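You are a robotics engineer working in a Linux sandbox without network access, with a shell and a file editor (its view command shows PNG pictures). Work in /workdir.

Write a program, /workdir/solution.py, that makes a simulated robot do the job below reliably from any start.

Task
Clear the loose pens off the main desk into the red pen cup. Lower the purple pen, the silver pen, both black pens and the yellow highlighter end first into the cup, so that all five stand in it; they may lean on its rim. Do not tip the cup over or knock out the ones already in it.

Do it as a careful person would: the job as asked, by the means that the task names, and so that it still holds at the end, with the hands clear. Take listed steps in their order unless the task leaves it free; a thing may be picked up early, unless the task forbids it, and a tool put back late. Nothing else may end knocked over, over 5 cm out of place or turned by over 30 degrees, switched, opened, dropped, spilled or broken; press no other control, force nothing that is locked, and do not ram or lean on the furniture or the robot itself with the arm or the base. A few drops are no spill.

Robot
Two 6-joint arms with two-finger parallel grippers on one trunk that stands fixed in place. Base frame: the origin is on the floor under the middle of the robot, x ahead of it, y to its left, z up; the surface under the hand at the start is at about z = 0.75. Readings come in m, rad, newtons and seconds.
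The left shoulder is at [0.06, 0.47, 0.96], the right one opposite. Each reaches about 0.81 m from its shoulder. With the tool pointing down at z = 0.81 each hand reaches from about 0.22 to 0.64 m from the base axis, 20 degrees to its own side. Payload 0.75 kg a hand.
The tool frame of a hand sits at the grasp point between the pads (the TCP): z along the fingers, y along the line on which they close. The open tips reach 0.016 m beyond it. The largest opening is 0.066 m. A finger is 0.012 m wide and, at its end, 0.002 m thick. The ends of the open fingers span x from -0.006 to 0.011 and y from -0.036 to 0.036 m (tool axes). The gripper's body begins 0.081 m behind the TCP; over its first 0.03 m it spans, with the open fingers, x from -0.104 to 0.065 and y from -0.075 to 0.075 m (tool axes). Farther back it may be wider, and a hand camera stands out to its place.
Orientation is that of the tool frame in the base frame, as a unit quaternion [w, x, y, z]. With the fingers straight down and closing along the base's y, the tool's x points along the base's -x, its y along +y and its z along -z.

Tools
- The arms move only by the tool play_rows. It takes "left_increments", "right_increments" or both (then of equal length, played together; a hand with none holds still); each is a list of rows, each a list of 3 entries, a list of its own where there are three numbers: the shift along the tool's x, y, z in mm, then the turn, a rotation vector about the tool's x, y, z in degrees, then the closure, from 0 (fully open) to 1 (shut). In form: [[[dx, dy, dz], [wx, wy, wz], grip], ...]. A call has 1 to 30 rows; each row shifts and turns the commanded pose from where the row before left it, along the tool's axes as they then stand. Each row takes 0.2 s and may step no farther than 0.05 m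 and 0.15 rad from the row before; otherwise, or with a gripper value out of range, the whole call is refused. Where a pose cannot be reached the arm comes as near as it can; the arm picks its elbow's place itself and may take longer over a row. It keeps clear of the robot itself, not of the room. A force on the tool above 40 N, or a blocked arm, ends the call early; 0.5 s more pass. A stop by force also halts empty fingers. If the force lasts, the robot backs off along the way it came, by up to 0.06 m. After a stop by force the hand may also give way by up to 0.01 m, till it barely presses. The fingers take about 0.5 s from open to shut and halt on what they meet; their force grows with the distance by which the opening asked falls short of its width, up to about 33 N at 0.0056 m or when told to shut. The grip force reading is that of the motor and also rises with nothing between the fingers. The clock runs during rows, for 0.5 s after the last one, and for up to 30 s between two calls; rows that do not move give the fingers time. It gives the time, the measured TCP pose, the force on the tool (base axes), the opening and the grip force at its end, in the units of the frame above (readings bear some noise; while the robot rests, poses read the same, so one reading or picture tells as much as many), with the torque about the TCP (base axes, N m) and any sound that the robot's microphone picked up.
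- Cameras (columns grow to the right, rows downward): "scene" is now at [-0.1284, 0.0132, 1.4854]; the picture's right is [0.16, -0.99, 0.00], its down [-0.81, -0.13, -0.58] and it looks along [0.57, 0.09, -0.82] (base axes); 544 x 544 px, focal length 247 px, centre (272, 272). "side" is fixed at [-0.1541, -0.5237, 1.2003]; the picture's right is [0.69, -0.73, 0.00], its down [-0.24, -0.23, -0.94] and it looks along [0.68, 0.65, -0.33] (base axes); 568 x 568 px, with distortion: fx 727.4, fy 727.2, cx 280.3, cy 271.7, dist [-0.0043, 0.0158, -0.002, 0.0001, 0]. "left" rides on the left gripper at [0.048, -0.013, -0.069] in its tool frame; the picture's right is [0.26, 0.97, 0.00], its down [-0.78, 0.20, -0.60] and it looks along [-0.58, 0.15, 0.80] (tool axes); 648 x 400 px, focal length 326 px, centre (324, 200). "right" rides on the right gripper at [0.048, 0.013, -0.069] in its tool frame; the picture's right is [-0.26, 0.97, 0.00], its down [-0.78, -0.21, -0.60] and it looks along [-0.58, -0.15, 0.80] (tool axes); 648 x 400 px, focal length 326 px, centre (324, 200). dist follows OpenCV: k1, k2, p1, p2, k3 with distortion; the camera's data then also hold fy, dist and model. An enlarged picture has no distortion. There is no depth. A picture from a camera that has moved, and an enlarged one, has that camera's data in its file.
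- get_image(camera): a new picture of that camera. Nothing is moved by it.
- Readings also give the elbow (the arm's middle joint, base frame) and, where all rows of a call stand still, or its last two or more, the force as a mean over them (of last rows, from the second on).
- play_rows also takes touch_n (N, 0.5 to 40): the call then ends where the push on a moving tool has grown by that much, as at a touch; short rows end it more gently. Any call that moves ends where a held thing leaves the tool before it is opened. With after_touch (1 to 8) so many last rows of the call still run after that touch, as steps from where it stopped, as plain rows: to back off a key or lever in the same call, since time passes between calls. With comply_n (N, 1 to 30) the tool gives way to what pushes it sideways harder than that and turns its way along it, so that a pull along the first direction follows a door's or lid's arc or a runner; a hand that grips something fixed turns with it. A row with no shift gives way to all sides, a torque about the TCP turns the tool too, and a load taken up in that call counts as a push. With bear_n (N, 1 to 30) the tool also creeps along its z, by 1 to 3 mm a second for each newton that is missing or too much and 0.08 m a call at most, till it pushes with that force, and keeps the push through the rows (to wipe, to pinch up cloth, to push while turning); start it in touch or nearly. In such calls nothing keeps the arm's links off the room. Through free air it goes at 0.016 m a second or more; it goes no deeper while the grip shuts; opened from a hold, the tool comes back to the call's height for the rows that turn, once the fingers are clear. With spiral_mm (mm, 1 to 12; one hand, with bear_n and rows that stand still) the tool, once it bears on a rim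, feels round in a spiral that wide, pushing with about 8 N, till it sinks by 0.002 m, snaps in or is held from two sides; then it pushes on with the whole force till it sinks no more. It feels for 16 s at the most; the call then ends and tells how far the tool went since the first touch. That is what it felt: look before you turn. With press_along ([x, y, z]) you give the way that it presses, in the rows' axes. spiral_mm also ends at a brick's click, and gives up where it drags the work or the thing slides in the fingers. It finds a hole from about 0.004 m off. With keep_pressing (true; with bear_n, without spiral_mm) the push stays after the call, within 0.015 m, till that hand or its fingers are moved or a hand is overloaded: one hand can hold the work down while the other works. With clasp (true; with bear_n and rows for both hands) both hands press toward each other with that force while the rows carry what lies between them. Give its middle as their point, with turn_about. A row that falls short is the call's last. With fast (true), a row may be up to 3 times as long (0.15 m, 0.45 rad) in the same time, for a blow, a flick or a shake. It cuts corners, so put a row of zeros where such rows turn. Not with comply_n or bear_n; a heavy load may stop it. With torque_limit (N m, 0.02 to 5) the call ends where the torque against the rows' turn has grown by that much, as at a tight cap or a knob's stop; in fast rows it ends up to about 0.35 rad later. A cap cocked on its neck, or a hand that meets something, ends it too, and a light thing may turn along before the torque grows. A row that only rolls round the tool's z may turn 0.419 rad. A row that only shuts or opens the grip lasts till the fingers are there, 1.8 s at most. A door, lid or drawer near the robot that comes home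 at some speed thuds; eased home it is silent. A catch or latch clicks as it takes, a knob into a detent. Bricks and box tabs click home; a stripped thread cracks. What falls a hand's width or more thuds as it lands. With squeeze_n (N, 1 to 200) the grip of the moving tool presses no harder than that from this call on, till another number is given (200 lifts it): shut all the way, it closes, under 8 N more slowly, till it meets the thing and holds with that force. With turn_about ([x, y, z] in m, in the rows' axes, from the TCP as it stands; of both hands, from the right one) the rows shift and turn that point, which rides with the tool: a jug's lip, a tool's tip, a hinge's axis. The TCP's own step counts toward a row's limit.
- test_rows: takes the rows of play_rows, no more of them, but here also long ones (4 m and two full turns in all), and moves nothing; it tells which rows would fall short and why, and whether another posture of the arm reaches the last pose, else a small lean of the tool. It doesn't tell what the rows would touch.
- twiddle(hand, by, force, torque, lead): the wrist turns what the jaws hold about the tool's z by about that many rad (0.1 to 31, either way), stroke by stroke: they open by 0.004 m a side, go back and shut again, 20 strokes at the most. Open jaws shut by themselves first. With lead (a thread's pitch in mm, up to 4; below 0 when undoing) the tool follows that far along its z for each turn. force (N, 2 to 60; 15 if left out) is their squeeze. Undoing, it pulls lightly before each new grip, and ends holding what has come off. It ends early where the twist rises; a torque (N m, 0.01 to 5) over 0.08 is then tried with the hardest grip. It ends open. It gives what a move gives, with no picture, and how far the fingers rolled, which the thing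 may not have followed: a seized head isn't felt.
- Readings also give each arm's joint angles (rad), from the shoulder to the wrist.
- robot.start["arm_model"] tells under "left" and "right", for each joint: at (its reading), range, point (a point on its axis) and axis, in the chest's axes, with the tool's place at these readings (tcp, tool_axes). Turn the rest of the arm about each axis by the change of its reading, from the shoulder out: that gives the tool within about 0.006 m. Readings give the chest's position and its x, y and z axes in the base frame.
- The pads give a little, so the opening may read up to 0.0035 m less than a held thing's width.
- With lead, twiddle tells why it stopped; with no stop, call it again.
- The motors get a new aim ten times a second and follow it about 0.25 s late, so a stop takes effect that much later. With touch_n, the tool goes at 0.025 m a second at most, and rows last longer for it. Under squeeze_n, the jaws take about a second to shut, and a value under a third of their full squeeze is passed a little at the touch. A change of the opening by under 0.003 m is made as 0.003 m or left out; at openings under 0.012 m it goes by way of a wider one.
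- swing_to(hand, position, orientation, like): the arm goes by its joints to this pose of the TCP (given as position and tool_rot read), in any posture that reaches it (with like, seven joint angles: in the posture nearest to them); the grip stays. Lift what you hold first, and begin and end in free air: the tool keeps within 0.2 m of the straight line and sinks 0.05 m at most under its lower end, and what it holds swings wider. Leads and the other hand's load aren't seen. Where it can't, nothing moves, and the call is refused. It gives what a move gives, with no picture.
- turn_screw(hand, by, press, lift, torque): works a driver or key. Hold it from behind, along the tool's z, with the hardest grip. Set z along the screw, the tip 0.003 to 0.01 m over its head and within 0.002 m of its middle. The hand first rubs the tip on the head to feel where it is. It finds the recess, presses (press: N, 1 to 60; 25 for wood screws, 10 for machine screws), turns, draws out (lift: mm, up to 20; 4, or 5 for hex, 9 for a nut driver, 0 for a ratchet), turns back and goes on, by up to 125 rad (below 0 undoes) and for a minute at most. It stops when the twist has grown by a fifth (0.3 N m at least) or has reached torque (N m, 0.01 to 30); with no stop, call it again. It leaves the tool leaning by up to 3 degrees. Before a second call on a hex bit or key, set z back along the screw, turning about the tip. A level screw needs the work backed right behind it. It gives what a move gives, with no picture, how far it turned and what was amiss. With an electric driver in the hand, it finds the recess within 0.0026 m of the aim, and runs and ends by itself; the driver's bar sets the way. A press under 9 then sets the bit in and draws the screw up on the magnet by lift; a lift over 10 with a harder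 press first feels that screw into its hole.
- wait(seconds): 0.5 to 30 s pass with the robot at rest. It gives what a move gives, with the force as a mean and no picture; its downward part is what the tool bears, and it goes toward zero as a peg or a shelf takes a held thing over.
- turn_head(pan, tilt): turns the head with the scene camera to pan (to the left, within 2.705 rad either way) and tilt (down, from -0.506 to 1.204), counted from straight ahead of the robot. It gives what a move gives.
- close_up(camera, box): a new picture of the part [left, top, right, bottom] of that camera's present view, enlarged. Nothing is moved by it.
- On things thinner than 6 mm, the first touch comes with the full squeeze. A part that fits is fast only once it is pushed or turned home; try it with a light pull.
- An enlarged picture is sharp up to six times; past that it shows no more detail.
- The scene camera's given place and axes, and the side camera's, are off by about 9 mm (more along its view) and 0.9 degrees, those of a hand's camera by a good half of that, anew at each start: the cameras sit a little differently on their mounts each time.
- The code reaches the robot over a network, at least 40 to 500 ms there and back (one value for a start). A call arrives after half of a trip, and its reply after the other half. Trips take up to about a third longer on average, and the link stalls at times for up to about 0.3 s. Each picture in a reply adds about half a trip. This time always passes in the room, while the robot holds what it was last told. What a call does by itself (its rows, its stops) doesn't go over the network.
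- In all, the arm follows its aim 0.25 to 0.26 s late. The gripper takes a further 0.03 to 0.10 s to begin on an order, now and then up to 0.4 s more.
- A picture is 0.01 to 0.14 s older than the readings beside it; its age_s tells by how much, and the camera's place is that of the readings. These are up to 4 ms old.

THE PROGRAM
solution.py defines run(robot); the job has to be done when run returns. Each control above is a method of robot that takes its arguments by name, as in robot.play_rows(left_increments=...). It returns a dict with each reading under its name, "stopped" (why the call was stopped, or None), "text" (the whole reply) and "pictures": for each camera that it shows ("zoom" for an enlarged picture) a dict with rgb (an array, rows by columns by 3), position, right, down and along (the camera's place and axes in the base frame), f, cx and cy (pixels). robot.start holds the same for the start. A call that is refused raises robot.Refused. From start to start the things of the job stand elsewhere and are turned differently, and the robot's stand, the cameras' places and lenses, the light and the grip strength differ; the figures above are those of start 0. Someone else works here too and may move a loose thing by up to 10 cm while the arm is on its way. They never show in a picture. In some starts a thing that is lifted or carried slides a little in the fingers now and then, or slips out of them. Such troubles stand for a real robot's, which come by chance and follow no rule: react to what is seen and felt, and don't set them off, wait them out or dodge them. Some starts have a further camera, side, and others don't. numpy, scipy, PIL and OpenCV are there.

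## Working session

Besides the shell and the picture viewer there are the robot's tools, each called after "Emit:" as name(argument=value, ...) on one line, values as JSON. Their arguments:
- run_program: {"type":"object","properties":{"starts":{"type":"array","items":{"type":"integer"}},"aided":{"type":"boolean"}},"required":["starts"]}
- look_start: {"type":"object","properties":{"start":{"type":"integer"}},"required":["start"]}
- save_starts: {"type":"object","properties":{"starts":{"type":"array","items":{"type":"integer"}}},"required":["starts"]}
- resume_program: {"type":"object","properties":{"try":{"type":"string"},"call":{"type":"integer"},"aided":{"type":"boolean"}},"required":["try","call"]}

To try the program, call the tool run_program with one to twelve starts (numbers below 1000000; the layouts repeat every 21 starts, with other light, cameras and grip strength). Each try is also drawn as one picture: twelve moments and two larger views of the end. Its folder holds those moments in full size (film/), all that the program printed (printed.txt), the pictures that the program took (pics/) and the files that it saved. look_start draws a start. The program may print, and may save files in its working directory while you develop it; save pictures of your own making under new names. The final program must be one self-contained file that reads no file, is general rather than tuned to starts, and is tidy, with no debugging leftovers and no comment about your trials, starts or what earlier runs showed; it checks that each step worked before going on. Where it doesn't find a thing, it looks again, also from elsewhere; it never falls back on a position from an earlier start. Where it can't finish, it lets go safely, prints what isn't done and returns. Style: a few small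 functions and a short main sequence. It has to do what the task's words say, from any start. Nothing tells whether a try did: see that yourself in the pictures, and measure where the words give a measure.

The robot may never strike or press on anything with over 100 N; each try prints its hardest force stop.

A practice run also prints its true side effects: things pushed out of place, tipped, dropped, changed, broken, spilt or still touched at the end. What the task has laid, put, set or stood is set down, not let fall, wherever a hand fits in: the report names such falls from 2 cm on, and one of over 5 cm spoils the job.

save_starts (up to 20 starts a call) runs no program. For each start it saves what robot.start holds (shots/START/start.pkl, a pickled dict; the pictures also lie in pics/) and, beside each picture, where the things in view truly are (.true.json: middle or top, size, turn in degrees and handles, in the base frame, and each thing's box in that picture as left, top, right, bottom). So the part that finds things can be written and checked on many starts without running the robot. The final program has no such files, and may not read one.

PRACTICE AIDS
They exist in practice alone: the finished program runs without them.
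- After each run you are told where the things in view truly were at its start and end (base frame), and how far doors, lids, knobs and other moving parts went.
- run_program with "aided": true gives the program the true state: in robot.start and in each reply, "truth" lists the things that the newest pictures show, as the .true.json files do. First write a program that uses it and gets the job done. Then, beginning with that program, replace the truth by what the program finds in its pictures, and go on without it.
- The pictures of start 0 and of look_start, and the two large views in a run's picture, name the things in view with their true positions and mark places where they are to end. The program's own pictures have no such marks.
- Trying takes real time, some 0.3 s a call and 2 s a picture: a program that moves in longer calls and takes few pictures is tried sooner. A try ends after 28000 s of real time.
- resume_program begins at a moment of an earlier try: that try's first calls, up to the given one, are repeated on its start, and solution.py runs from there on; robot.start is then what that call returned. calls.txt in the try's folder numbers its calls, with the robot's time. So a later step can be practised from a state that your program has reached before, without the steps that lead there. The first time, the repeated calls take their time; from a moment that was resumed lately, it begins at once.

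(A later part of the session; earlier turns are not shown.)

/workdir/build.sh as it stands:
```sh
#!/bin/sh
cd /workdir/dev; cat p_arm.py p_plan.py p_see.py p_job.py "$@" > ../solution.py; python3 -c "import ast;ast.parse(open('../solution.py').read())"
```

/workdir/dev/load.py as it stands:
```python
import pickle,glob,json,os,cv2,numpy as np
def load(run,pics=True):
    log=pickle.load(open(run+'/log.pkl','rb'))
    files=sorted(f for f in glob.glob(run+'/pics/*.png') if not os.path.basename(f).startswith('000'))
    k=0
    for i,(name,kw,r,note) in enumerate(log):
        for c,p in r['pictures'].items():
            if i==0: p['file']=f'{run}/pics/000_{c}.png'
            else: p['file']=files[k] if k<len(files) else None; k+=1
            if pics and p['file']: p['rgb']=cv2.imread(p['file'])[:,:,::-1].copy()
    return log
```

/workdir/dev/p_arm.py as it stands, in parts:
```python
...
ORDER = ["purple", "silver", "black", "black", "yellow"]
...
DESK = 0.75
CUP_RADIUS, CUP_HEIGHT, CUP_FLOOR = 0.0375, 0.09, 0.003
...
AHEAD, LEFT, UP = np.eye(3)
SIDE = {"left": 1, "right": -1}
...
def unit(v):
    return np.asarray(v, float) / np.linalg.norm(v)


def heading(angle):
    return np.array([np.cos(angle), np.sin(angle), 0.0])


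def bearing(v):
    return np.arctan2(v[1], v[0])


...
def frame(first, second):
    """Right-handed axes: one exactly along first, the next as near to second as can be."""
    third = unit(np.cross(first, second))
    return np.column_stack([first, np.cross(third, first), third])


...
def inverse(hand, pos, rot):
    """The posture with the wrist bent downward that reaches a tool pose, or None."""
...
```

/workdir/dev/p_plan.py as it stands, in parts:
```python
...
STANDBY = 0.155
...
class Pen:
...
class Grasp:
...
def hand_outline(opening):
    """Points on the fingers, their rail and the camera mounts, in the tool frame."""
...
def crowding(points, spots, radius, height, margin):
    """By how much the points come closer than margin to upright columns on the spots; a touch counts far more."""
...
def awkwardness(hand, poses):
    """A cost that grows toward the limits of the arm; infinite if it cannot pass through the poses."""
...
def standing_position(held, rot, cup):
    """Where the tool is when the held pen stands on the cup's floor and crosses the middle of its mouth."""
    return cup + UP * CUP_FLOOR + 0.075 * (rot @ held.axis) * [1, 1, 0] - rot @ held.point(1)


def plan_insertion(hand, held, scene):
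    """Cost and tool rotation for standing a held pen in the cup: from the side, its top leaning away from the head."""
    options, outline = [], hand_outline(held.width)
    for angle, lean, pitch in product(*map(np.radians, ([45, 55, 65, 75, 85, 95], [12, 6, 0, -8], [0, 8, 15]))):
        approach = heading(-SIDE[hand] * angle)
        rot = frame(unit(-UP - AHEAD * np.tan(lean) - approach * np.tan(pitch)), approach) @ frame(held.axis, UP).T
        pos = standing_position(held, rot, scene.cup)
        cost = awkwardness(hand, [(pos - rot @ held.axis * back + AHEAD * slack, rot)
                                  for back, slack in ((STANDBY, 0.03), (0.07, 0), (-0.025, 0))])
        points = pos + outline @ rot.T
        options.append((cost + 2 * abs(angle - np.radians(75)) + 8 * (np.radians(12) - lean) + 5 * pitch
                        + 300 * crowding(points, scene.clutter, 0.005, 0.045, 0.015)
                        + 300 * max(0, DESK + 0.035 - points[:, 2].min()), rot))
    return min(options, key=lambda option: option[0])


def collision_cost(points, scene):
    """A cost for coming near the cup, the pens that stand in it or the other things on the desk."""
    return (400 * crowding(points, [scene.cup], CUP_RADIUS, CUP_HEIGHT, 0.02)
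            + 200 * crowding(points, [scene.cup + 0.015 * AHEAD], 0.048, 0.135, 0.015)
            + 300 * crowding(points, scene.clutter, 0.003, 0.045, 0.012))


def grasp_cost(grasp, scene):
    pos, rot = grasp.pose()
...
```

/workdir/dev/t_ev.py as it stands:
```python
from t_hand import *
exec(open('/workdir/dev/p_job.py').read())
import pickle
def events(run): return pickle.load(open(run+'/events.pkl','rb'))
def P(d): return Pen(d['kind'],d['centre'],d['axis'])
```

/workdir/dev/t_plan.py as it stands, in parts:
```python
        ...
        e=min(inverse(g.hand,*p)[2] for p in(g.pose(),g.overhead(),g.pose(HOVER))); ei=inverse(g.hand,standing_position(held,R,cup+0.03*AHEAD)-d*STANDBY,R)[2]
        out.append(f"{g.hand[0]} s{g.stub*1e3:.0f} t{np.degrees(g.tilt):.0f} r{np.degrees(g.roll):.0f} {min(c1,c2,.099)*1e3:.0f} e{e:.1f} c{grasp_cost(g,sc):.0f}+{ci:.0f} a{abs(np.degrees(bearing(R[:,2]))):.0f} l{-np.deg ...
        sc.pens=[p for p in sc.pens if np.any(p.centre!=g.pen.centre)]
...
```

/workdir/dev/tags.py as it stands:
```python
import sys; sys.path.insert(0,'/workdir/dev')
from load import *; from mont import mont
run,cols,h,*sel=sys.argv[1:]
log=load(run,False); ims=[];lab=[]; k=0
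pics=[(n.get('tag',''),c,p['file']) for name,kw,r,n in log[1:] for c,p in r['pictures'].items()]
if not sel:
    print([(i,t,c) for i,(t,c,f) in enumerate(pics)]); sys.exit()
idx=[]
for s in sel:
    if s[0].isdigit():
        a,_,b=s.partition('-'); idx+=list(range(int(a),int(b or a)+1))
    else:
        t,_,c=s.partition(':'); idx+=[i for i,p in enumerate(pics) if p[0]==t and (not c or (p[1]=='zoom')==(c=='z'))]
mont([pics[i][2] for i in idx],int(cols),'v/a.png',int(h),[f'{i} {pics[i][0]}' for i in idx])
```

```bash
cd /workdir/dev; cat > t_p7.py <<'E'
from t_ev import *
np.set_printoptions(precision=2,suppress=True,linewidth=200)
cup=np.array([0.565,0.04,DESK]); hand='right'
for tilt in (30,):
  held=Grasp(hand,Pen('black',np.array([.45,-.2,.755]),AHEAD),0.025,np.radians(tilt),0).held()
  for angle, lean, pitch in product([35,45,55,65,75], [12,0], [-10,0,15]):
    a,l,p=np.radians([angle,lean,pitch])
    approach = heading(-SIDE[hand] * a)
    rot = frame(unit(-UP - AHEAD * np.tan(l) - approach * np.tan(p)), approach) @ frame(held.axis, UP).T
    pos = standing_position(held, rot, cup)
    print(angle,lean,pitch,rot[:,2],[inverse(hand,pos - rot @ held.axis * back + AHEAD * slack, rot) for back, slack in ((STANDBY, 0.03), (-0.025, 0))])
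E
python3 t_p7.py
```

```text
35 12 -10 [ 0.68  0.55 -0.49] [array([ 0.75,  0.76,  0.87, -0.13,  0.47, -2.85]), array([ 0.83,  0.91,  1.19, -1.69,  0.13, -1.24])]
35 12 0 [ 0.58  0.5  -0.64] [None, array([ 0.81,  0.94,  1.03, -0.27,  0.3 , -2.67])]
35 12 15 [ 0.43  0.42 -0.8 ] [None, array([ 0.79,  1.1 ,  0.61, -0.01,  0.79, -2.91])]
35 0 -10 [ 0.77  0.54 -0.34] [array([ 0.83,  0.61,  1.25, -1.26,  0.22, -1.81]), array([ 0.86,  0.94,  1.27, -2.43,  0.36, -0.59])]
35 0 0 [ 0.71  0.5  -0.5 ] [array([ 0.81,  0.79,  0.79, -0.34,  0.54, -2.75]), array([ 0.85,  0.92,  1.17, -1.5 ,  0.21, -1.52])]
35 0 15 [ 0.58  0.41 -0.71] [None, array([ 0.84,  0.99,  0.88, -0.32,  0.52, -2.7 ])]
45 12 -10 [ 0.57  0.67 -0.47] [array([0.67, 0.76, 0.89, 0.39, 0.46, 2.86]), array([0.76, 0.91, 1.22, 2.17, 0.11, 1.09])]
45 12 0 [ 0.49  0.62 -0.61] [None, array([0.75, 0.94, 1.06, 0.45, 0.27, 2.8 ])]
45 12 15 [ 0.35  0.51 -0.78] [None, None]
45 0 -10 [ 0.66  0.66 -0.34] [array([0.75, 0.6 , 1.28, 0.6 , 0.06, 2.53]), None]
45 0 0 [ 0.61  0.61 -0.5 ] [None, array([ 0.79,  0.91,  1.2 , -2.7 ,  0.01, -0.44])]
45 0 15 [ 0.5   0.5  -0.71] [None, None]
55 12 -10 [ 0.45  0.77 -0.45] [array([0.6 , 0.81, 0.82, 0.76, 0.59, 2.46]), array([0.7 , 0.94, 1.18, 1.76, 0.32, 1.4 ])]
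55 12 0 [ 0.37  0.71 -0.59] [None, array([0.7 , 0.96, 1.02, 0.9 , 0.4 , 2.25])]
55 12 15 [ 0.25  0.59 -0.77] [None, array([0.7 , 1.13, 0.57, 0.4 , 0.84, 2.77])]
55 0 -10 [ 0.54  0.77 -0.34] [array([0.67, 0.62, 1.23, 1.29, 0.28, 1.76]), array([0.72, 0.94, 1.27, 2.46, 0.36, 0.56])]
55 0 0 [ 0.5   0.71 -0.5 ] [array([0.7 , 0.8 , 0.77, 0.43, 0.58, 2.64]), array([0.73, 0.92, 1.17, 1.51, 0.2 , 1.52])]
55 0 15 [ 0.41  0.58 -0.71] [None, array([0.75, 0.99, 0.88, 0.31, 0.52, 2.72])]
65 12 -10 [ 0.31  0.85 -0.42] [array([0.54, 0.93, 0.61, 0.92, 0.81, 2.29]), array([0.64, 1.  , 1.08, 1.58, 0.53, 1.49])]
65 12 0 [ 0.25  0.79 -0.56] [None, array([0.64, 1.02, 0.92, 1.04, 0.59, 2.03])]
65 12 15 [ 0.15  0.65 -0.75] [None, None]
65 0 -10 [ 0.4   0.85 -0.34] [array([0.6 , 0.68, 1.12, 1.27, 0.53, 1.71]), array([0.66, 0.98, 1.19, 1.98, 0.49, 0.94])]
65 0 0 [ 0.37  0.78 -0.5 ] [array([0.64, 0.89, 0.61, 0.64, 0.76, 2.39]), array([0.67, 0.96, 1.09, 1.36, 0.4 , 1.56])]
65 0 15 [ 0.3   0.64 -0.71] [None, array([0.7 , 1.03, 0.79, 0.52, 0.64, 2.4 ])]
75 12 -10 [ 0.16  0.91 -0.39] [None, array([0.59, 1.1 , 0.91, 1.45, 0.74, 1.57])]
75 12 0 [ 0.11  0.84 -0.53] [None, array([0.6 , 1.13, 0.73, 1.06, 0.81, 1.96])]
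75 12 15 [ 0.03  0.69 -0.72] [None, None]
75 0 -10 [ 0.24  0.91 -0.34] [array([0.54, 0.79, 0.92, 1.22, 0.77, 1.73]), array([0.61, 1.05, 1.04, 1.67, 0.66, 1.17])]
75 0 0 [ 0.22  0.84 -0.5 ] [None, array([0.63, 1.03, 0.95, 1.23, 0.62, 1.59])]
75 0 15 [ 0.18  0.68 -0.71] [None, array([0.66, 1.12, 0.62, 0.61, 0.83, 2.21])]
```

```bash
cd /workdir; for s in 126 128 130 136 141 146 163; do echo == $s; grep -E "held|released|insert" runs/016_start$s/dbg.txt | sed -E 's/ +p[0-9]+ held [0-9.]+ d \[[^]]*\] tip \[[^]]*\] axis/ ax/; s/err \[[^]]*\]//; s/\|released.*/REL\n/' | tr -d '\n' | sed 's/REL/REL\n/g' | tr -s ' ' | cut -c1-330; done; grep SURVEY runs/016_start136/dbg.txt
```

```text
== 126
 ax [-0.22 0.01 -0.97] |down 4 [1, 0, 5] F-6 REL
 ax [-0.18 0.02 -0.98] |down -1 [1, 0, -1] F-5 REL
 ax [-0.11 0.01 -0.99] |down 1 [3, 0, 3] F-6 REL
 ax [-0.14 -0.01 -0.99] |down -3 [1, 1, -2] F-6 REL
== 128
 ax [-0.22 0.03 -0.98] |down -1 [6, 4, -1] F-5 REL
 ax [-0.19 0.06 -0.98] |down -4 [5, 4, -3] F-4 REL
 ax [ 0.02 0.03 -1. ] |down -3 [1, 2, -2] F-5 REL
 ax [ 0.03 0.07 -1. ] |down -3 [0, 0, -4] F-4 REL
== 130
 !stow call 51 pic 14: stopped in row 6 (left hand): the held thing left the tool; the commanded pose is now the measured one ax [-0.2 0.03 -0.98] |down -1 [3, 0, 0] F-2 REL
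 ax [-0.13 0. -0.99] |down -6 [1, 0, -6] F-6 REL
 !stow call 209 pic 54: stopped in row 7 (right hand): the held thing left the tool; the commanded pose is now the measured one ax [-0.19 0.04 -0.98] |down -5 [0, 0, -5] F-6 REL
 ax [-0.23 0.05 -0.97] |down 1 [-1, 2, 1] F-6 REL
 ax [-0.22 0. -0.98] |down 4 [-1, 2, 4] F-4 REL
== 136
 ax [-0.19 0.11 -0.98] |down 4 [1, -1, 5] F-6 REL
 ax [-0.22 0.09 -0.97] |down 3 [2, 1, 3] F-6 REL
 ax [-0.18 0.01 -0.98] |down 1 [3, 2, 3] F-4 REL
 ax [-0.19 0.02 -0.98] |down 16 [7, 1, 18] F-4 REL
 ax [-0.2 -0.01 -0.98] |down 37 [9, 2, 38] F-5 ax [-0.21 -0.01 -0.98] |down 51 [11, 2, 53] F-5 ax [-0.21 -0.01 -0.98] |down 41 [11, 3, 41] F-5 ax [-0.22 -0. -0.98] |down 41 [13, 3, 43] F-5 !insert call 324 pic 72: the pen does not go down into the cup ax [-0.25 0.02 -0.97] |down 35 [11, 0, 36] F-5 ax [-0.25 0.01 -0.97] |down 36 
== 141
 ax [-0.27 0.25 -0.93] |down -2 [-1, -1, -2] F-5 REL
 ax [-0.19 0.01 -0.98] |down -3 [-1, -1, -3] F-5 REL
 ax [-0.2 0. -0.98] |down -2 [2, 2, -2] F-5 REL
 ax [-0.24 -0.04 -0.97] |down -4 [2, 2, -3] F-5 REL
 ax [-0.2 -0.02 -0.98] |down -5 [2, 0, -5] F-6 REL
== 146
 ax [-0.21 -0. -0.98] |down -1 [1, -1, -1] F-7 REL
 ax [-0.15 -0. -0.99] |down 16 [4, 0, 16] F-6 REL
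 ax [-0.21 0.01 -0.98] |down -2 [0, 0, -2] F-8 REL
 ax [-0.19 0.01 -0.98] |down -4 [1, 1, -4] F-7 REL
 ax [-0.22 0.03 -0.98] |down 28 [9, 1, 29] F-4 ax [-0.24 -0.01 -0.97] |down 24 [8, 2, 25] F-3 ax [-0.23 -0.01 -0.97] |down -2 [0, 3, -2] F-6 REL
== 163
 !stow call 43 pic 14: stopped in row 7 (left hand): the held thing left the tool; the commanded pose is now the measured one ax [-0.2 -0.01 -0.98] |down 2 [3, -1, 3] F-5 REL
 ax [-0.15 -0.02 -0.99] |down -3 [2, -2, -2] F-4 REL
 ax [-0.22 -0. -0.98] |down -1 [2, 1, 0] F-5 REL
 ax [-0.24 -0.01 -0.97] |down 6 [3, 1, 9] F-3 REL
 ax [-0.25 -0. -0.97] |down 2 [2, 0, 2] F-3 REL
SURVEY t 11 cup [481, -21] ypsbb true [483, -17] []
SURVEY t 110 cup [481, -21] ysbb true [484, -18] [([8, -7], 0)]
SURVEY t 142 cup [481, -21] ysbb true [484, -18] [([8, -7], 0)]
SURVEY t 233 cup [481, -21] ybb true [483, -17] [([13, -1], 0), ([8, -14], 0)]
SURVEY t 326 cup [481, -21] yb true [483, -17] [([15, 2], 0), ([8, -15], 1), ([5, -5], 0)]
SURVEY t 413 cup [481, -20] y true [483, -17] [([15, 5], 0), ([9, -16], 1), ([-5, -17], 0), ([14, -6], 1)]
SURVEY t 587 cup [482, -25] y true [484, -22] [([16, 6], 0), ([10, -18], 1), ([-3, -19], 0), ([16, -6], 1)]
SURVEY t 725 cup [487, -37]  true [489, -33] [([16, 6], 0), ([9, -19], 0), ([-7, -21], 0), ([18, -6], 1), ([2, -1], 0)]
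```

```bash
cd /workdir; tail -n 22 runs/016_start136/dbg.txt | cut -c1-250; python3 dev/tags.py runs/016_start136 5 380 68 69 70 71 72 84 85 86 87 88 89 90 91
```

```text
 |p51 0.71[7, 9] 2d |p52 0.77[1, 2] -0d |p53 0.78[0, 0] -0d |down 2 [2, 3, 3] F-4 |p54 0.76[-4, 0] -0d |seat [0.7, -0.9, -0.9] F10 gap 0.0092
   p55 held 0.92 d [0, 2, 0] tip [17, -59, 157] axis [-0.19  0.02 -0.98] err [-3, 1, 2]
 |down 16 [7, 1, 18] F-4 |released [([15, 8], 0), ([9, -16], 1), ([-5, -17], 0), ([12, 0], 14)]
SURVEY t 413 cup [481, -20] y true [483, -17] [([15, 5], 0), ([9, -16], 1), ([-5, -17], 0), ([14, -6], 1)]
PLAN yellow right stub 19 tilt 30 roll 0 at [ 0.392 -0.181] az 4 cost 3.8 call 240
   lift [101, 0]   offset [-3, 10, 0] p63
 |p65 0.80[8, 2] -0d |p66 0.71[1, -1] -0d |p67 0.66[-1, 0] -0d |down 3 [1, 2, 4] F-4 |p68 0.56[-4, 0] -0d |seat [0.7, -0.4, -0.3] F10 gap 0.0142
   p69 held 0.87 d [0, 3, 0] tip [15, -57, 156] axis [-0.2  -0.01 -0.98] err [1, 0, -2]
 |down 37 [9, 2, 38] F-5   p70 held 0.88 d [0, 0, 0] tip [12, -60, 157] axis [-0.21 -0.01 -0.98] err [1, 0, -3]
 |down 51 [11, 2, 53] F-5   p71 held 0.87 d [0, 0, 0] tip [9, -60, 157] axis [-0.21 -0.01 -0.98] err [0, 0, -2]
 |down 41 [11, 3, 41] F-5   p72 held 0.87 d [1, 0, 1] tip [14, -56, 156] axis [-0.22 -0.   -0.98] err [2, 0, -2]
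 |down 41 [13, 3, 43] F-5  !insert call 324 pic 72: the pen does not go down into the cup
 |down 0 [2, 4, 0] F-4  !stow call 338 pic 72: the pen does not go down into the cup
SURVEY t 587 cup [482, -25] y true [484, -22] [([16, 6], 0), ([10, -18], 1), ([-3, -19], 0), ([16, -6], 1)]
PLAN yellow right stub 19 tilt 38 roll 0 at [ 0.387 -0.177] az 0 cost 3.9 call 345
   lift [109, 0]   offset [-1, 9, 0] p77
 |p79 0.66[9, 5] -0d |p80 0.62[0, 0] -2d |p81 0.56[0, -1] -0d |down 4 [0, 0, 4] F-4 |p82 0.53[-7, 0] -3d |seat [0.1, -0.5, -0.3] F11 gap 0.0142
   p83 held 0.86 d [0, 3, 0] tip [12, -56, 157] axis [-0.25  0.02 -0.97] err [0, -1, 0]
 |down 35 [11, 0, 36] F-5   p84 held 0.84 d [0, 0, 0] tip [11, -59, 156] axis [-0.25  0.01 -0.97] err [0, -1, 0]
 |down 36 [9, 1, 36] F-6   p85 held 0.84 d [0, 0, 0] tip [4, -55, 156] axis [-0.25  0.02 -0.97] err [0, -1, 0]
 |down 4 [1, 2, 5] F-6 |released [([16, 5], 0), ([8, -20], 1), ([-9, -23], 0), ([16, -8], 1), ([-2, -5], 1)]
SURVEY t 725 cup [487, -37]  true [489, -33] [([16, 6], 0), ([9, -19], 0), ([-7, -21], 0), ([18, -6], 1), ([2, -1], 0)]Traceback (most recent call last):
  File "/workdir/dev/tags.py", line 14, in <module>
    mont([pics[i][2] for i in idx],int(cols),'v/a.png',int(h),[f'{i} {pics[i][0]}' for i in idx])
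          ~~~~^^^
IndexError: list index out of range
```

View /workdir/v/a.png

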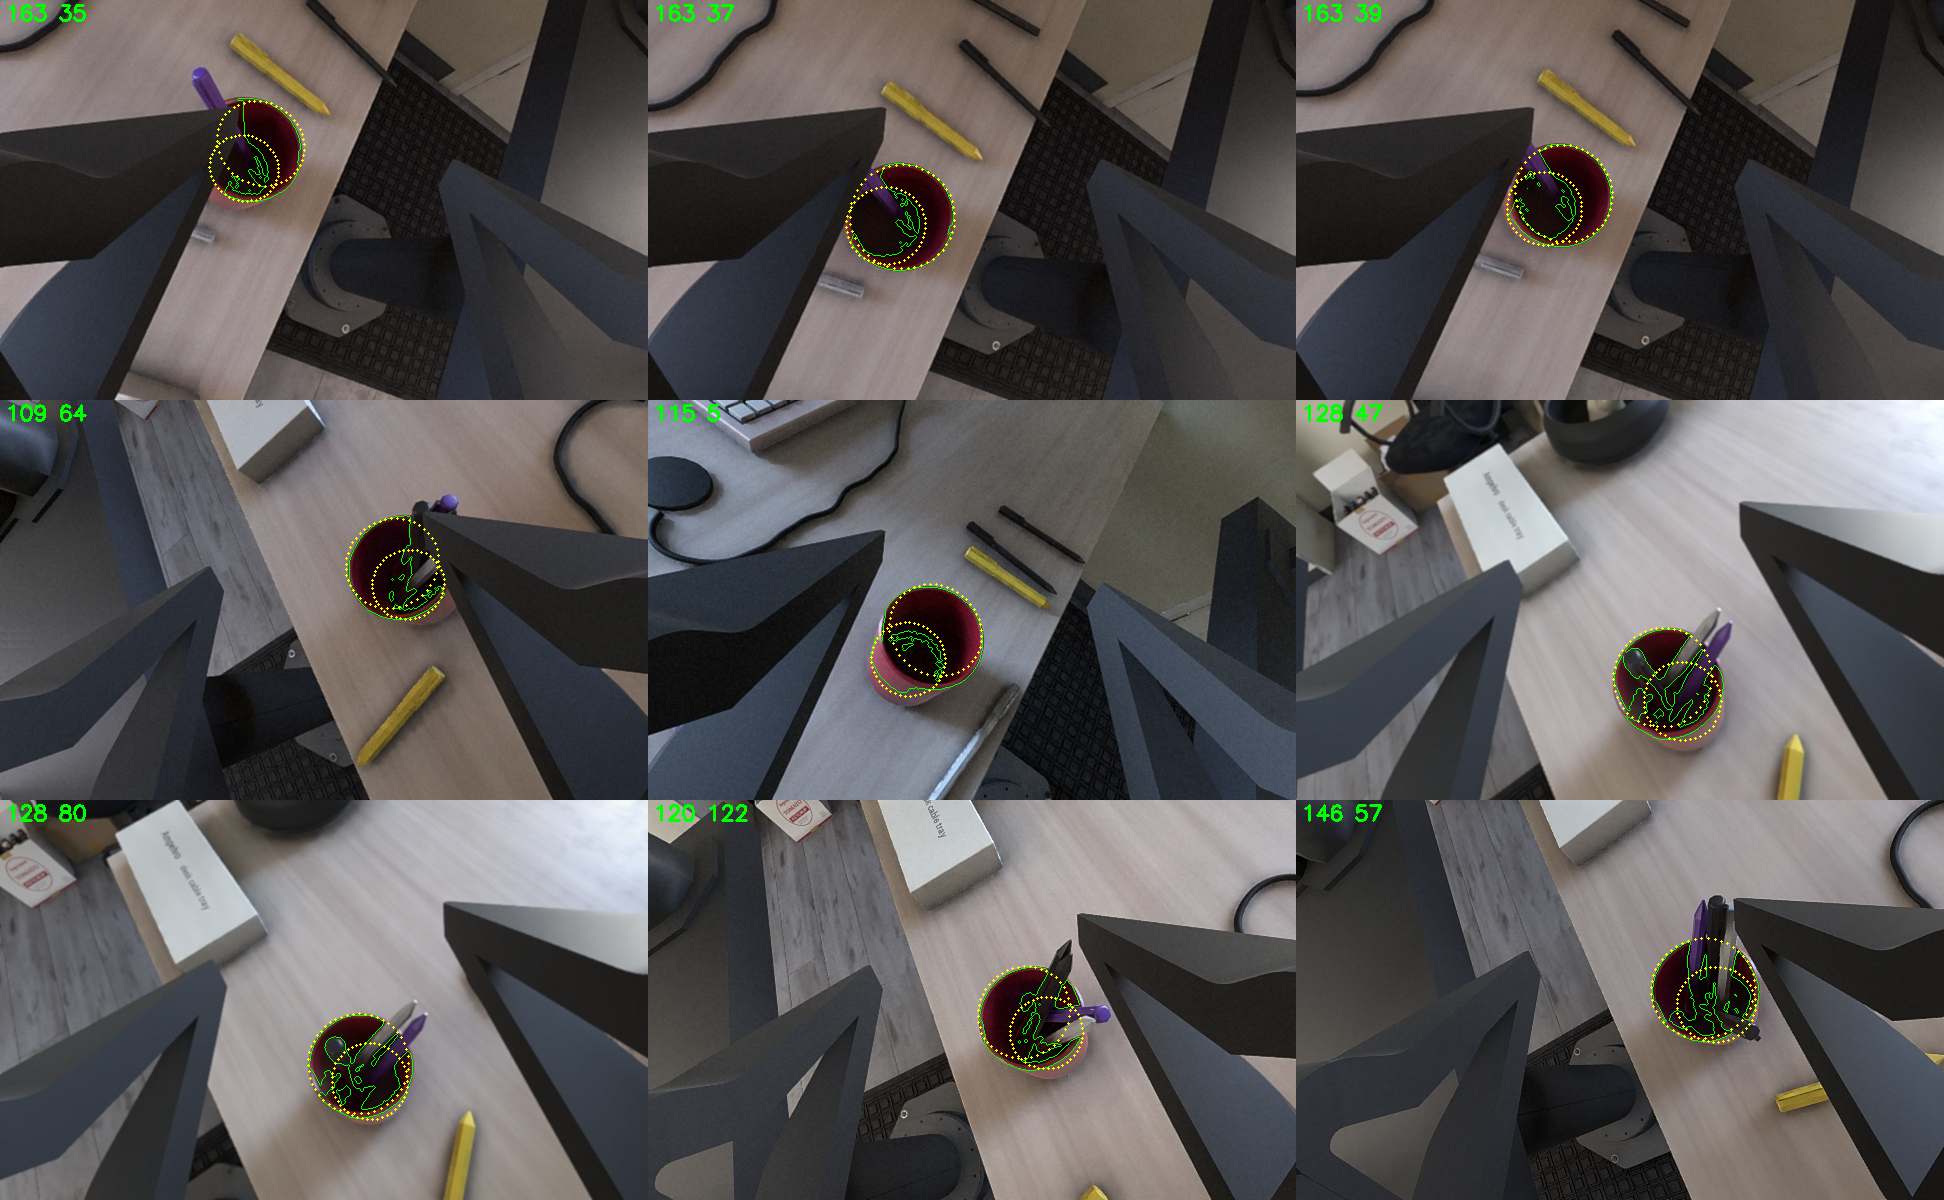

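```bash
cd /workdir; python3 dev/tags.py runs/016_start136 3 400 61 63 69 77 85 86
```

```text
(no output)
```

View /workdir/v/a.png

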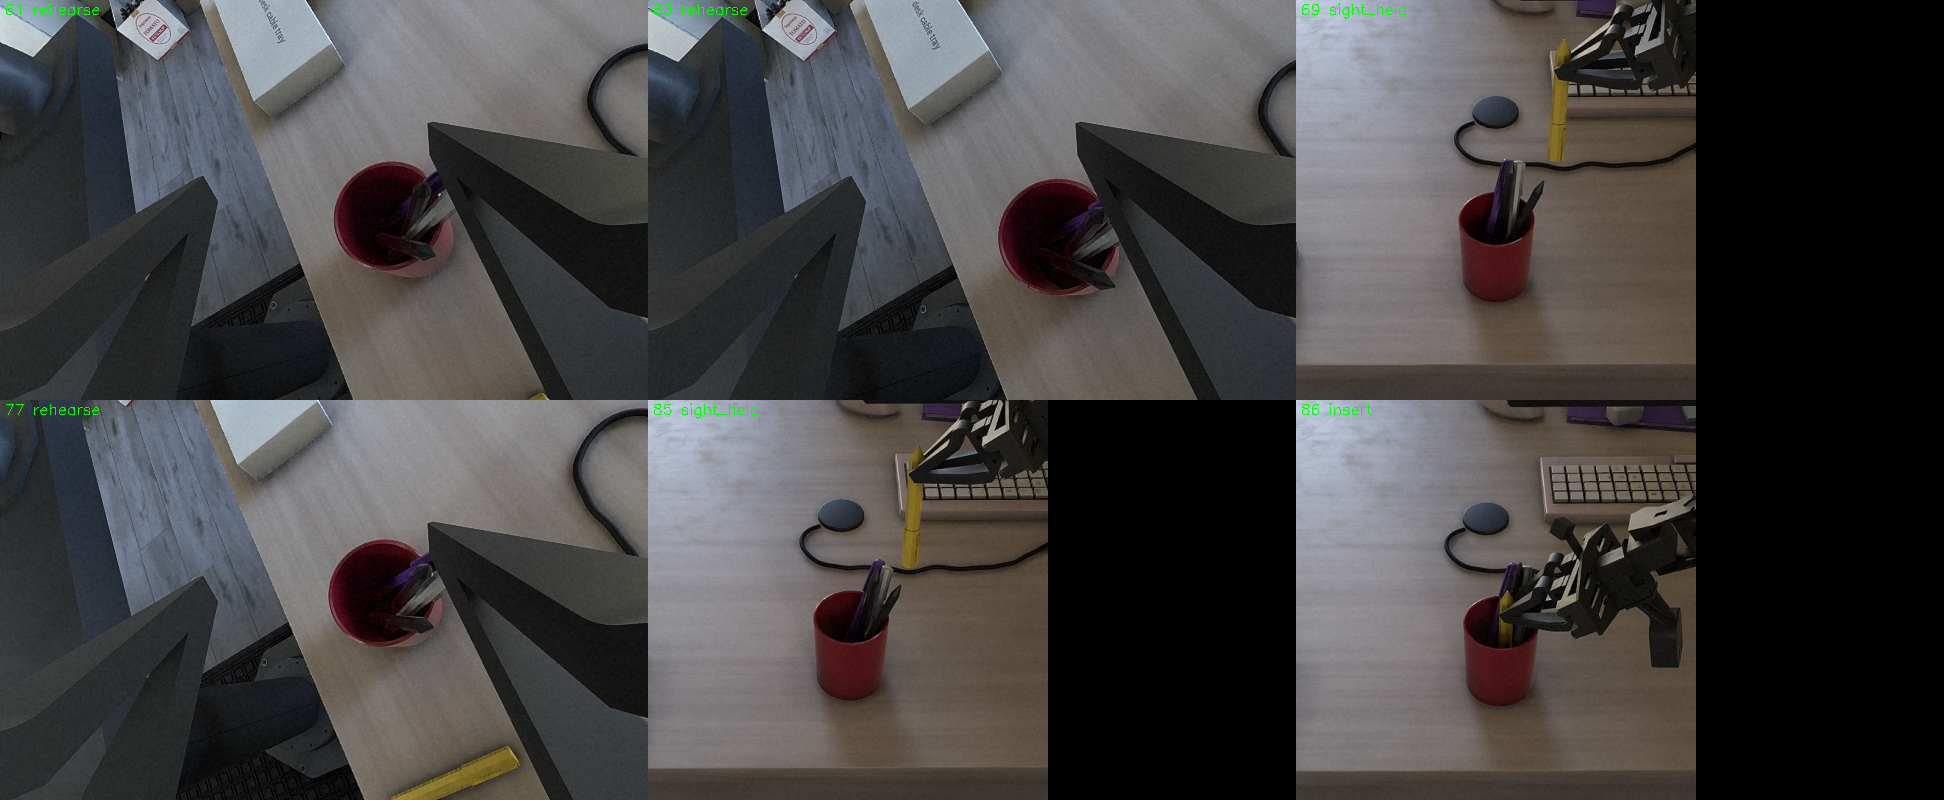

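```bash
cd /workdir/dev; cat > t_ins.py <<'E'
from rp import *
rows=[]
for run in sorted(glob.glob('../runs/01[3-9]_*')):
    log=load(run,False); E=events(run)
    for k,(name,a,b,args,err,r) in enumerate(E):
        if name=='descend' and not err and args[3][0]>0.1:
            T=next(log[i][2]['truth'] for i in range(a,0,-1) if log[i][2].get('pictures') and 'truth' in log[i][2]); c=[t for t in T if t['name']=='pen cup']
            if not c: continue
            c=np.array(c[0]['centre']); P=[np.array(t['centre'])-c for t in T if t['name'] in('pen','highlighter') and 0.8<t['centre'][2]<0.84]
            held=[e for e in E[:k] if e[0]=='sight_held' and e[5]][-1][5]; rot=args[2]; ax=rot@held['axis']
            back=bearing(-rot[:,2]); d=[abs((np.degrees(bearing(p)-back)+180)%360-180) for p in P]
            T2=next((log[i][2]['truth'] for i in range(b,len(log)) if log[i][2].get('pictures') and 'truth' in log[i][2]),None); c2=[t for t in T2 if t['name']=='pen cup']
            mv=np.array(c2[0]['centre'])-c if c2 else np.zeros(3)
            rows.append((run[-3:]+run[9:11],held['kind'][0],args[0]['hand'][0],len(P),round(r*1e3) if r is not None else -99,round(min(d,default=180)),round(-np.degrees(ax[0])),(mv[:2]*1e3).round().astype(int).tolist(),[round(np.degrees(bearing(p))) for p in P]))
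for r in rows:
    if r[4]>9 or r[5]<55 or np.hypot(*r[7])>9: print(*r)
print(len(rows)); 
for kind in 'psby':
    R=[r for r in rows if r[1]==kind]; print(kind,len(R),sum(r[4]>19 for r in R),np.mean([r[7] for r in R],0).round(1))
B=np.array([b for r in rows if r[1]=='y' for b in r[8]]); print(np.histogram(B,np.arange(-180,181,30)))
E
python3 t_ins.py
```

```text
10813 b r 2 -99 50 12 [0, 0] [0, -48]
10813 y r 4 -99 44 12 [0, -1] [51, -54, -24, 20]
11813 b r 2 -99 47 11 [0, 0] [11, -48]
11813 y r 4 -99 53 16 [1, 2] [27, -15, -45, -35]
11914 y r 4 -4 55 -9 [9, -1] [25, -63, -28, -8]
12114 b r 2 -4 41 11 [0, 0] [-3, -56]
12114 b r 3 86 41 14 [0, 0] [-4, -54, -9]
12114 b r 3 8 41 14 [0, 0] [-4, -54, -9]
12114 y r 4 -2 43 12 [5, 0] [0, -54, -34, 29]
12314 p l 0 21 180 13 [2, -2] []
12314 p l 0 23 180 14 [1, -2] []
12314 p l 0 22 180 14 [2, -2] []
10715 p l 0 98 180 7 [0, 0] []
10715 p l 0 98 180 8 [0, 0] []
10715 p l 0 98 180 8 [0, 0] []
10715 p l 0 98 180 8 [0, 0] []
10715 p l 0 15 180 7 [-1, 1] []
10715 y r 4 -5 35 10 [0, 0] [3, -33, -73, 50]
10915 b r 2 -1 34 11 [4, 0] [-9, -63]
10915 y r 4 -1 53 11 [11, 0] [37, -42, 3, 14]
11515 b r 2 13 18 11 [0, 0] [-31, -77]
11515 b r 2 17 28 11 [0, 0] [-20, -70]
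11515 b r 2 -4 24 11 [0, 0] [-21, -73]
11515 b r 2 19 32 12 [0, 0] [-18, -63]
11515 b r 2 16 32 12 [0, 0] [-11, -63]
11515 b r 2 -3 40 12 [0, 0] [-3, -60]
11515 b r 2 -4 40 12 [0, 0] [-4, -58]
12015 b r 2 -5 25 12 [0, 0] [-12, -73]
12015 b r 3 -2 39 11 [0, 0] [-13, -56, 14]
12015 y r 4 -3 42 12 [1, 0] [-7, -56, 23, 52]
12415 s l 1 -1 3 12 [0, 0] [94]
12415 y r 4 -5 36 3 [0, 0] [45, 15, -75, 153]
12515 y r 4 0 47 12 [1, 0] [-48, 38, -5, 0]
14215 b r 2 -2 46 12 [0, 0] [18, -51]
14215 b r 3 0 42 12 [0, 0] [22, -53, -10]
14215 y r 4 -4 33 12 [4, 1] [22, -62, -17, 9]
12616 b r 2 1 47 6 [0, 0] [-54, 11]
12616 b r 3 -3 38 8 [0, 0] [-63, 11, 0]
12816 b r 2 -3 90 -1 [10, -2] [-15, 34]
13016 y r 4 4 33 12 [11, -6] [25, -62, -22, 8]
13616 b r 2 1 37 11 [0, 0] [-4, -60]
13616 b r 3 16 33 11 [0, 0] [8, -62, -45]
13616 y r 4 37 9 12 [0, 0] [18, -61, -106, -23]
13616 y r 4 51 10 12 [4, -1] [22, -61, -108, -19]
13616 y r 4 41 14 12 [-3, -4] [13, -65, -111, -24]
13616 y r 4 41 4 12 [0, 0] [17, -61, -101, -21]
13616 y r 4 35 4 14 [0, 0] [21, -61, -99, -21]
13616 y r 4 36 4 14 [6, -4] [27, -61, -99, -15]
13616 y r 4 4 8 14 [-4, -5] [-24, -87, -121, -63]
14116 b r 2 -2 21 12 [0, 0] [-77, -5]
14116 b r 3 -4 23 13 [0, 0] [-74, 9, -38]
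14116 y r 4 -5 22 12 [1, 0] [-75, 16, -29, -41]
14516 s l 1 47 118 11 [5, -1] [-10]
14516 s l 1 41 118 11 [0, 0] [-10]
14516 y l 1 -3 134 11 [15, -8] [-27]
14616 s l 1 16 0 9 [0, 0] [98]
14616 y r 4 28 2 13 [0, 0] [87, 4, -93, 49]
14616 y r 4 24 11 13 [0, 0] [85, 0, -84, 43]
14616 y r 4 -2 17 13 [-1, 0] [85, -7, -78, 39]
16316 b r 2 -1 48 12 [0, 0] [-50, 73]
16316 b r 3 6 48 14 [0, 0] [-50, 76, 20]
16316 y r 4 2 48 14 [11, 2] [-50, 47, 20, 0]
148
p 34 7 [ 0.1 -0.2]
s 27 2 [ 0.6 -0.1]
b 55 1 [ 0.7 -0. ]
y 32 8 [ 3.1 -0.4]
(array([ 0,  1,  7, 16, 17, 22, 35, 17,  5,  0,  0,  3]), array([-180, -150, -120,  -90,  -60,  -30,    0,   30,   60,   90,  120,  150,  180]))
```

```bash
cd /workdir/dev; python3 - <<'E'
p='p_plan.py'; s=open(p).read()
old=s[s.index('def plan_insertion'):s.index('def collision_cost')]
new='''def plan_insertion(hand, held, scene):
    """Cost and tool rotation for standing a held pen in the cup from the side.

    Its top is to lean away from the head and from the hand that comes last, which leaves room for the pens to come.
    """
    last = max(scene.pens, key=lambda pen: ORDER.index(pen.kind))
    best = np.radians([75, 12, np.copysign(6, SIDE[hand] * (last.centre[1] - scene.cup[1]))])
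    options, outline = [], hand_outline(held.width)
    for angles in np.radians(list(product([55, 65, 75, 85, 95], [12, 6, 0, -8], [-12, -6, 0, 6, 15]))):
        approach, (lean, pitch) = heading(-SIDE[hand] * angles[0]), np.tan(angles[1:])
        rot = frame(unit(-UP - AHEAD * lean - approach * pitch), approach) @ frame(held.axis, UP).T
        pos = standing_position(held, rot, scene.cup)
        cost = awkwardness(hand, [(pos - rot @ held.axis * back + AHEAD * slack, rot)
                                  for back, slack in ((STANDBY, 0.03), (0.07, 0), (-0.025, 0))])
        if cost < np.inf:
            points = pos + outline @ rot.T
            cost += (np.abs(angles - best) @ [2, 9, 5] + 300 * crowding(points, scene.clutter, 0.005, 0.045, 0.015)
                     + 300 * max(0, DESK + 0.035 - points[:, 2].min())
                     + 100 * crowding(points, [scene.cup], CUP_RADIUS, CUP_HEIGHT, 0.012))
        options.append((cost, rot))
    return min(options, key=lambda option: option[0])


'''
s=s.replace(old,new); open(p,'w').write(s)
E
cd ..; ./build.sh logger.py; cd dev; sed -i 's/l{-np.degrees(d\[0\]):.0f} e{ei:.1f}/l{-np.degrees(d[0]):.0f},{-np.degrees(d[1]):.0f} e{ei:.1f}/' t_plan.py
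(python3 t_plan.py 0 1 2 3 4 5 6 7 8 9 10 > /tmp/a.txt & python3 t_plan.py 11 12 13 14 15 16 17 18 19 20 > /tmp/b.txt; wait); cat /tmp/a.txt /tmp/b.txt
```

```text
0 l s25 t30 r0 62 e1.4 c4+1 a70 l7,11 e0.9 | l s25 t30 r0 92 e1.5 c4+1 a70 l7,11 e0.9 | r s25 t30 r0 99 e1.8 c4+3 a60 l5,-10 e0.8 | r s25 t30 r0 99 e1.5 c4+3 a60 l5,-10 e0.8 | l s19 t30 r0 67 e1.2 c4+3 a68 l3,5 e0.9
1 l s25 t30 r0 87 e1.7 c4+0 a81 l10,6 e0.9 | l s25 t30 r0 49 e1.4 c4+0 a81 l10,6 e0.9 | r s25 t30 r0 99 e1.7 c4+1 a81 l10,-6 e0.8 | r s25 t38 r0 99 e2.2 c4+2 a81 l9,-11 e0.9 | r s19 t20 r0 86 e1.6 c4+3 a75 l2,6 e1.0
2 l s25 t30 r0 20 e1.1 c4+0 a71 l9,5 e0.9 | l s25 t30 r0 83 e1.5 c4+0 a71 l9,5 e0.9 | r s25 t30 r0 99 e1.4 c4+2 a70 l7,-11 e1.0 | r s25 t30 r0 99 e1.3 c4+2 a70 l7,-11 e1.0 | r s19 t30 r0 74 e1.3 c4+4 a68 l3,-5 e0.9
3 l s25 t20 r7 15 e1.7 c6+1 a80 l12,0 e1.2 | l s25 t38 r0 18 e1.6 c5+0 a83 l10,6 e1.1 | r s25 t30 r0 43 e1.3 c4+1 a81 l10,-6 e1.0 | r s25 t20 r0 99 e1.8 c5+1 a80 l12,0 e0.9 | r s19 t30 r13 23 e1.4 c7+3 a79 l6,-0 e0.9
4 l s25 t20 r0 20 e1.2 c5+1 a80 l12,-0 e1.1 | l s25 t30 r0 25 e1.1 c4+0 a81 l10,6 e1.2 | r s25 t30 r0 84 e1.9 c4+0 a84 l13,6 e0.9 | r s25 t10 r0 99 e2.0 c6+1 a81 l15,14 e1.0 | r s19 t38 r0 99 e2.1 c4+2 a81 l7,6 e1.0
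5 l s25 t30 r0 37 e1.7 c4+0 a71 l9,5 e0.9 | l s25 t30 r0 89 e1.4 c4+0 a71 l9,5 e0.9 | r s25 t30 r-7 99 e2.1 c5+1 a81 l10,-6 e0.9 | r s25 t30 r0 99 e2.3 c4+1 a81 l10,-6 e0.9 | r s19 t30 r0 99 e1.7 c3+3 a79 l6,-0 e0.9
6 l s25 t20 r7 15 e1.3 c6+3 a67 l6,0 e0.8 | l s25 t30 r0 86 e1.1 c4+1 a70 l7,11 e0.9 | r s25 t30 r0 99 e1.8 c4+2 a70 l7,-11 e1.0 | r s25 t20 r0 99 e1.8 c5+2 a60 l12,0 e0.8 | r s19 t30 r0 94 e1.5 c4+4 a65 l-0,0 e1.0
7 l s25 t30 r0 42 e1.9 c4+0 a81 l10,6 e1.4 | l s25 t30 r0 19 e1.5 c5+0 a81 l10,6 e1.4 | r s25 t30 r0 99 e1.8 c4+0 a84 l13,6 e1.1 | r s25 t30 r0 99 e1.6 c4+0 a84 l13,6 e1.1 | r s19 t20 r0 60 e1.9 c6+3 a78 l7,6 e1.5
8 l s25 t30 r-7 23 e1.6 c5+0 a81 l10,6 e1.3 | l s25 t30 r0 18 e1.8 c4+0 a81 l10,6 e1.3 | l s25 t30 r0 21 e1.1 c4+0 a81 l10,6 e1.3 | r s25 t30 r0 91 e1.5 c4+1 a81 l10,-6 e1.0 | r s19 t30 r0 55 e1.5 c4+3 a79 l6,-0 e1.0
9 l s25 t20 r0 35 e1.4 c5+1 a80 l12,-0 e1.1 | l s25 t30 r0 75 e1.6 c4+0 a81 l10,6 e1.1 | r s25 t30 r0 99 e1.7 c4+1 a73 l12,0 e0.9 | r s25 t30 r0 99 e1.9 c4+1 a73 l12,0 e0.9 | r s19 t20 r0 68 e1.5 c4+3 a78 l7,6 e1.0
10 l s35 t20 r7 16 e1.3 c7+2 a70 l12,0 e1.2 | l s25 t30 r0 33 e1.4 c4+0 a81 l10,6 e1.1 | r s25 t30 r-7 99 e2.1 c5+0 a74 l14,5 e0.8 | r s25 t20 r0 92 e1.8 c6+0 a81 l13,6 e1.0 | r s19 t30 r0 90 e1.9 c4+3 a79 l7,6 e1.0
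11 l s25 t30 r7 28 e0.8 c6+0 a81 l10,6 e1.3 | l s25 t30 r0 71 e1.7 c4+0 a81 l10,6 e1.3 | r s25 t30 r0 99 e2.1 c5+0 a84 l13,6 e0.9 | r s25 t30 r-7 99 e2.1 c5+0 a84 l13,6 e0.9 | r s19 t20 r-13 86 e0.8 c9+3 a78 l7,6 e1.3
12 l s25 t30 r0 50 e1.5 c4+1 a60 l5,10 e0.9 | l s25 t30 r0 32 e1.0 c4+1 a60 l5,10 e0.9 | r s25 t30 r0 99 e1.8 c4+3 a60 l5,-10 e0.8 | r s25 t30 r0 99 e1.6 c4+3 a60 l5,-10 e0.8 | r s19 t30 r0 63 e1.1 c4+5 a65 l-3,-5 e0.9
13 l s25 t30 r0 31 e1.8 c5+0 a81 l10,6 e1.1 | l s25 t30 r0 66 e1.6 c4+0 a81 l10,6 e1.1 | r s25 t30 r0 99 e2.2 c4+1 a82 l12,-0 e0.9 | r s25 t30 r-7 99 e2.2 c6+1 a82 l12,0 e0.9 | r s19 t30 r0 52 e1.6 c4+3 a79 l7,6 e0.9
14 l s25 t30 r-7 77 e1.9 c6+0 a71 l9,5 e1.0 | l s25 t30 r0 90 e1.7 c4+0 a71 l9,5 e1.0 | r s25 t30 r0 99 e1.8 c4+2 a70 l7,-11 e0.9 | r s25 t30 r0 99 e2.1 c4+2 a70 l7,-11 e0.9 | r s19 t30 r0 99 e1.7 c3+4 a68 l3,-5 e0.9
15 l s25 t10 r13 17 e1.0 c9+2 a81 l15,-14 e1.0 | l s25 t30 r0 39 e1.7 c4+0 a81 l10,6 e1.3 | r s25 t30 r0 99 e1.9 c4+1 a81 l10,-6 e1.0 | r s25 t30 r0 76 e1.5 c4+1 a81 l10,-6 e1.0 | r s19 t30 r0 57 e1.5 c4+3 a79 l6,-0 e1.0
16 l s25 t30 r0 25 e1.7 c4+0 a81 l10,6 e1.3 | l s25 t38 r-13 7 e1.7 c32+0 a83 l10,6 e1.2 | r s25 t30 r0 99 e1.7 c4+1 a81 l10,-6 e0.8 | r s25 t20 r0 99 e1.8 c5+1 a70 l12,0 e0.9 | r s19 t30 r0 26 e1.1 c4+3 a75 l-0,0 e1.0
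17 l s25 t30 r0 47 e1.8 c4+1 a71 l9,5 e0.8 | l s25 t30 r0 45 e1.5 c4+1 a71 l9,5 e0.8 | r s25 t30 r0 99 e2.1 c4+1 a81 l10,-6 e0.8 | r s25 t30 r0 99 e2.1 c4+1 a81 l10,-6 e0.8 | l s19 t30 r7 31 e0.9 c5+2 a78 l4,6 e0.9
18 l s45 t20 r0 16 e1.3 c7+7 a78 l7,-6 e0.9 | l s25 t30 r0 29 e1.3 c5+0 a81 l10,6 e0.9 | r s25 t30 r0 99 e1.7 c4+1 a81 l10,-6 e0.9 | r s25 t20 r0 99 e1.6 c5+1 a80 l12,-0 e0.9 | r s19 t30 r0 86 e0.9 c4+3 a79 l6,-0 e0.9
19 l s25 t10 r-13 35 e1.0 c9+3 a59 l15,-5 e0.9 | l s25 t30 r0 29 e0.9 c4+0 a71 l9,5 e0.9 | r s25 t30 r0 99 e1.5 c4+2 a70 l7,-11 e0.8 | r s25 t30 r0 99 e2.0 c4+2 a70 l7,-11 e0.8 | r s19 t30 r0 87 e1.2 c4+4 a68 l3,-5 e0.7
20 l s25 t30 r0 54 e1.9 c4+0 a81 l10,6 e1.2 | l s25 t30 r0 59 e1.5 c4+0 a81 l10,6 e1.2 | r s25 t30 r0 99 e1.7 c4+0 a84 l13,6 e1.1 | r s25 t30 r0 99 e2.1 c4+0 a84 l13,6 e1.1 | r s19 t38 r13 15 e1.8 c12+2 a81 l7,6 e1.2
```

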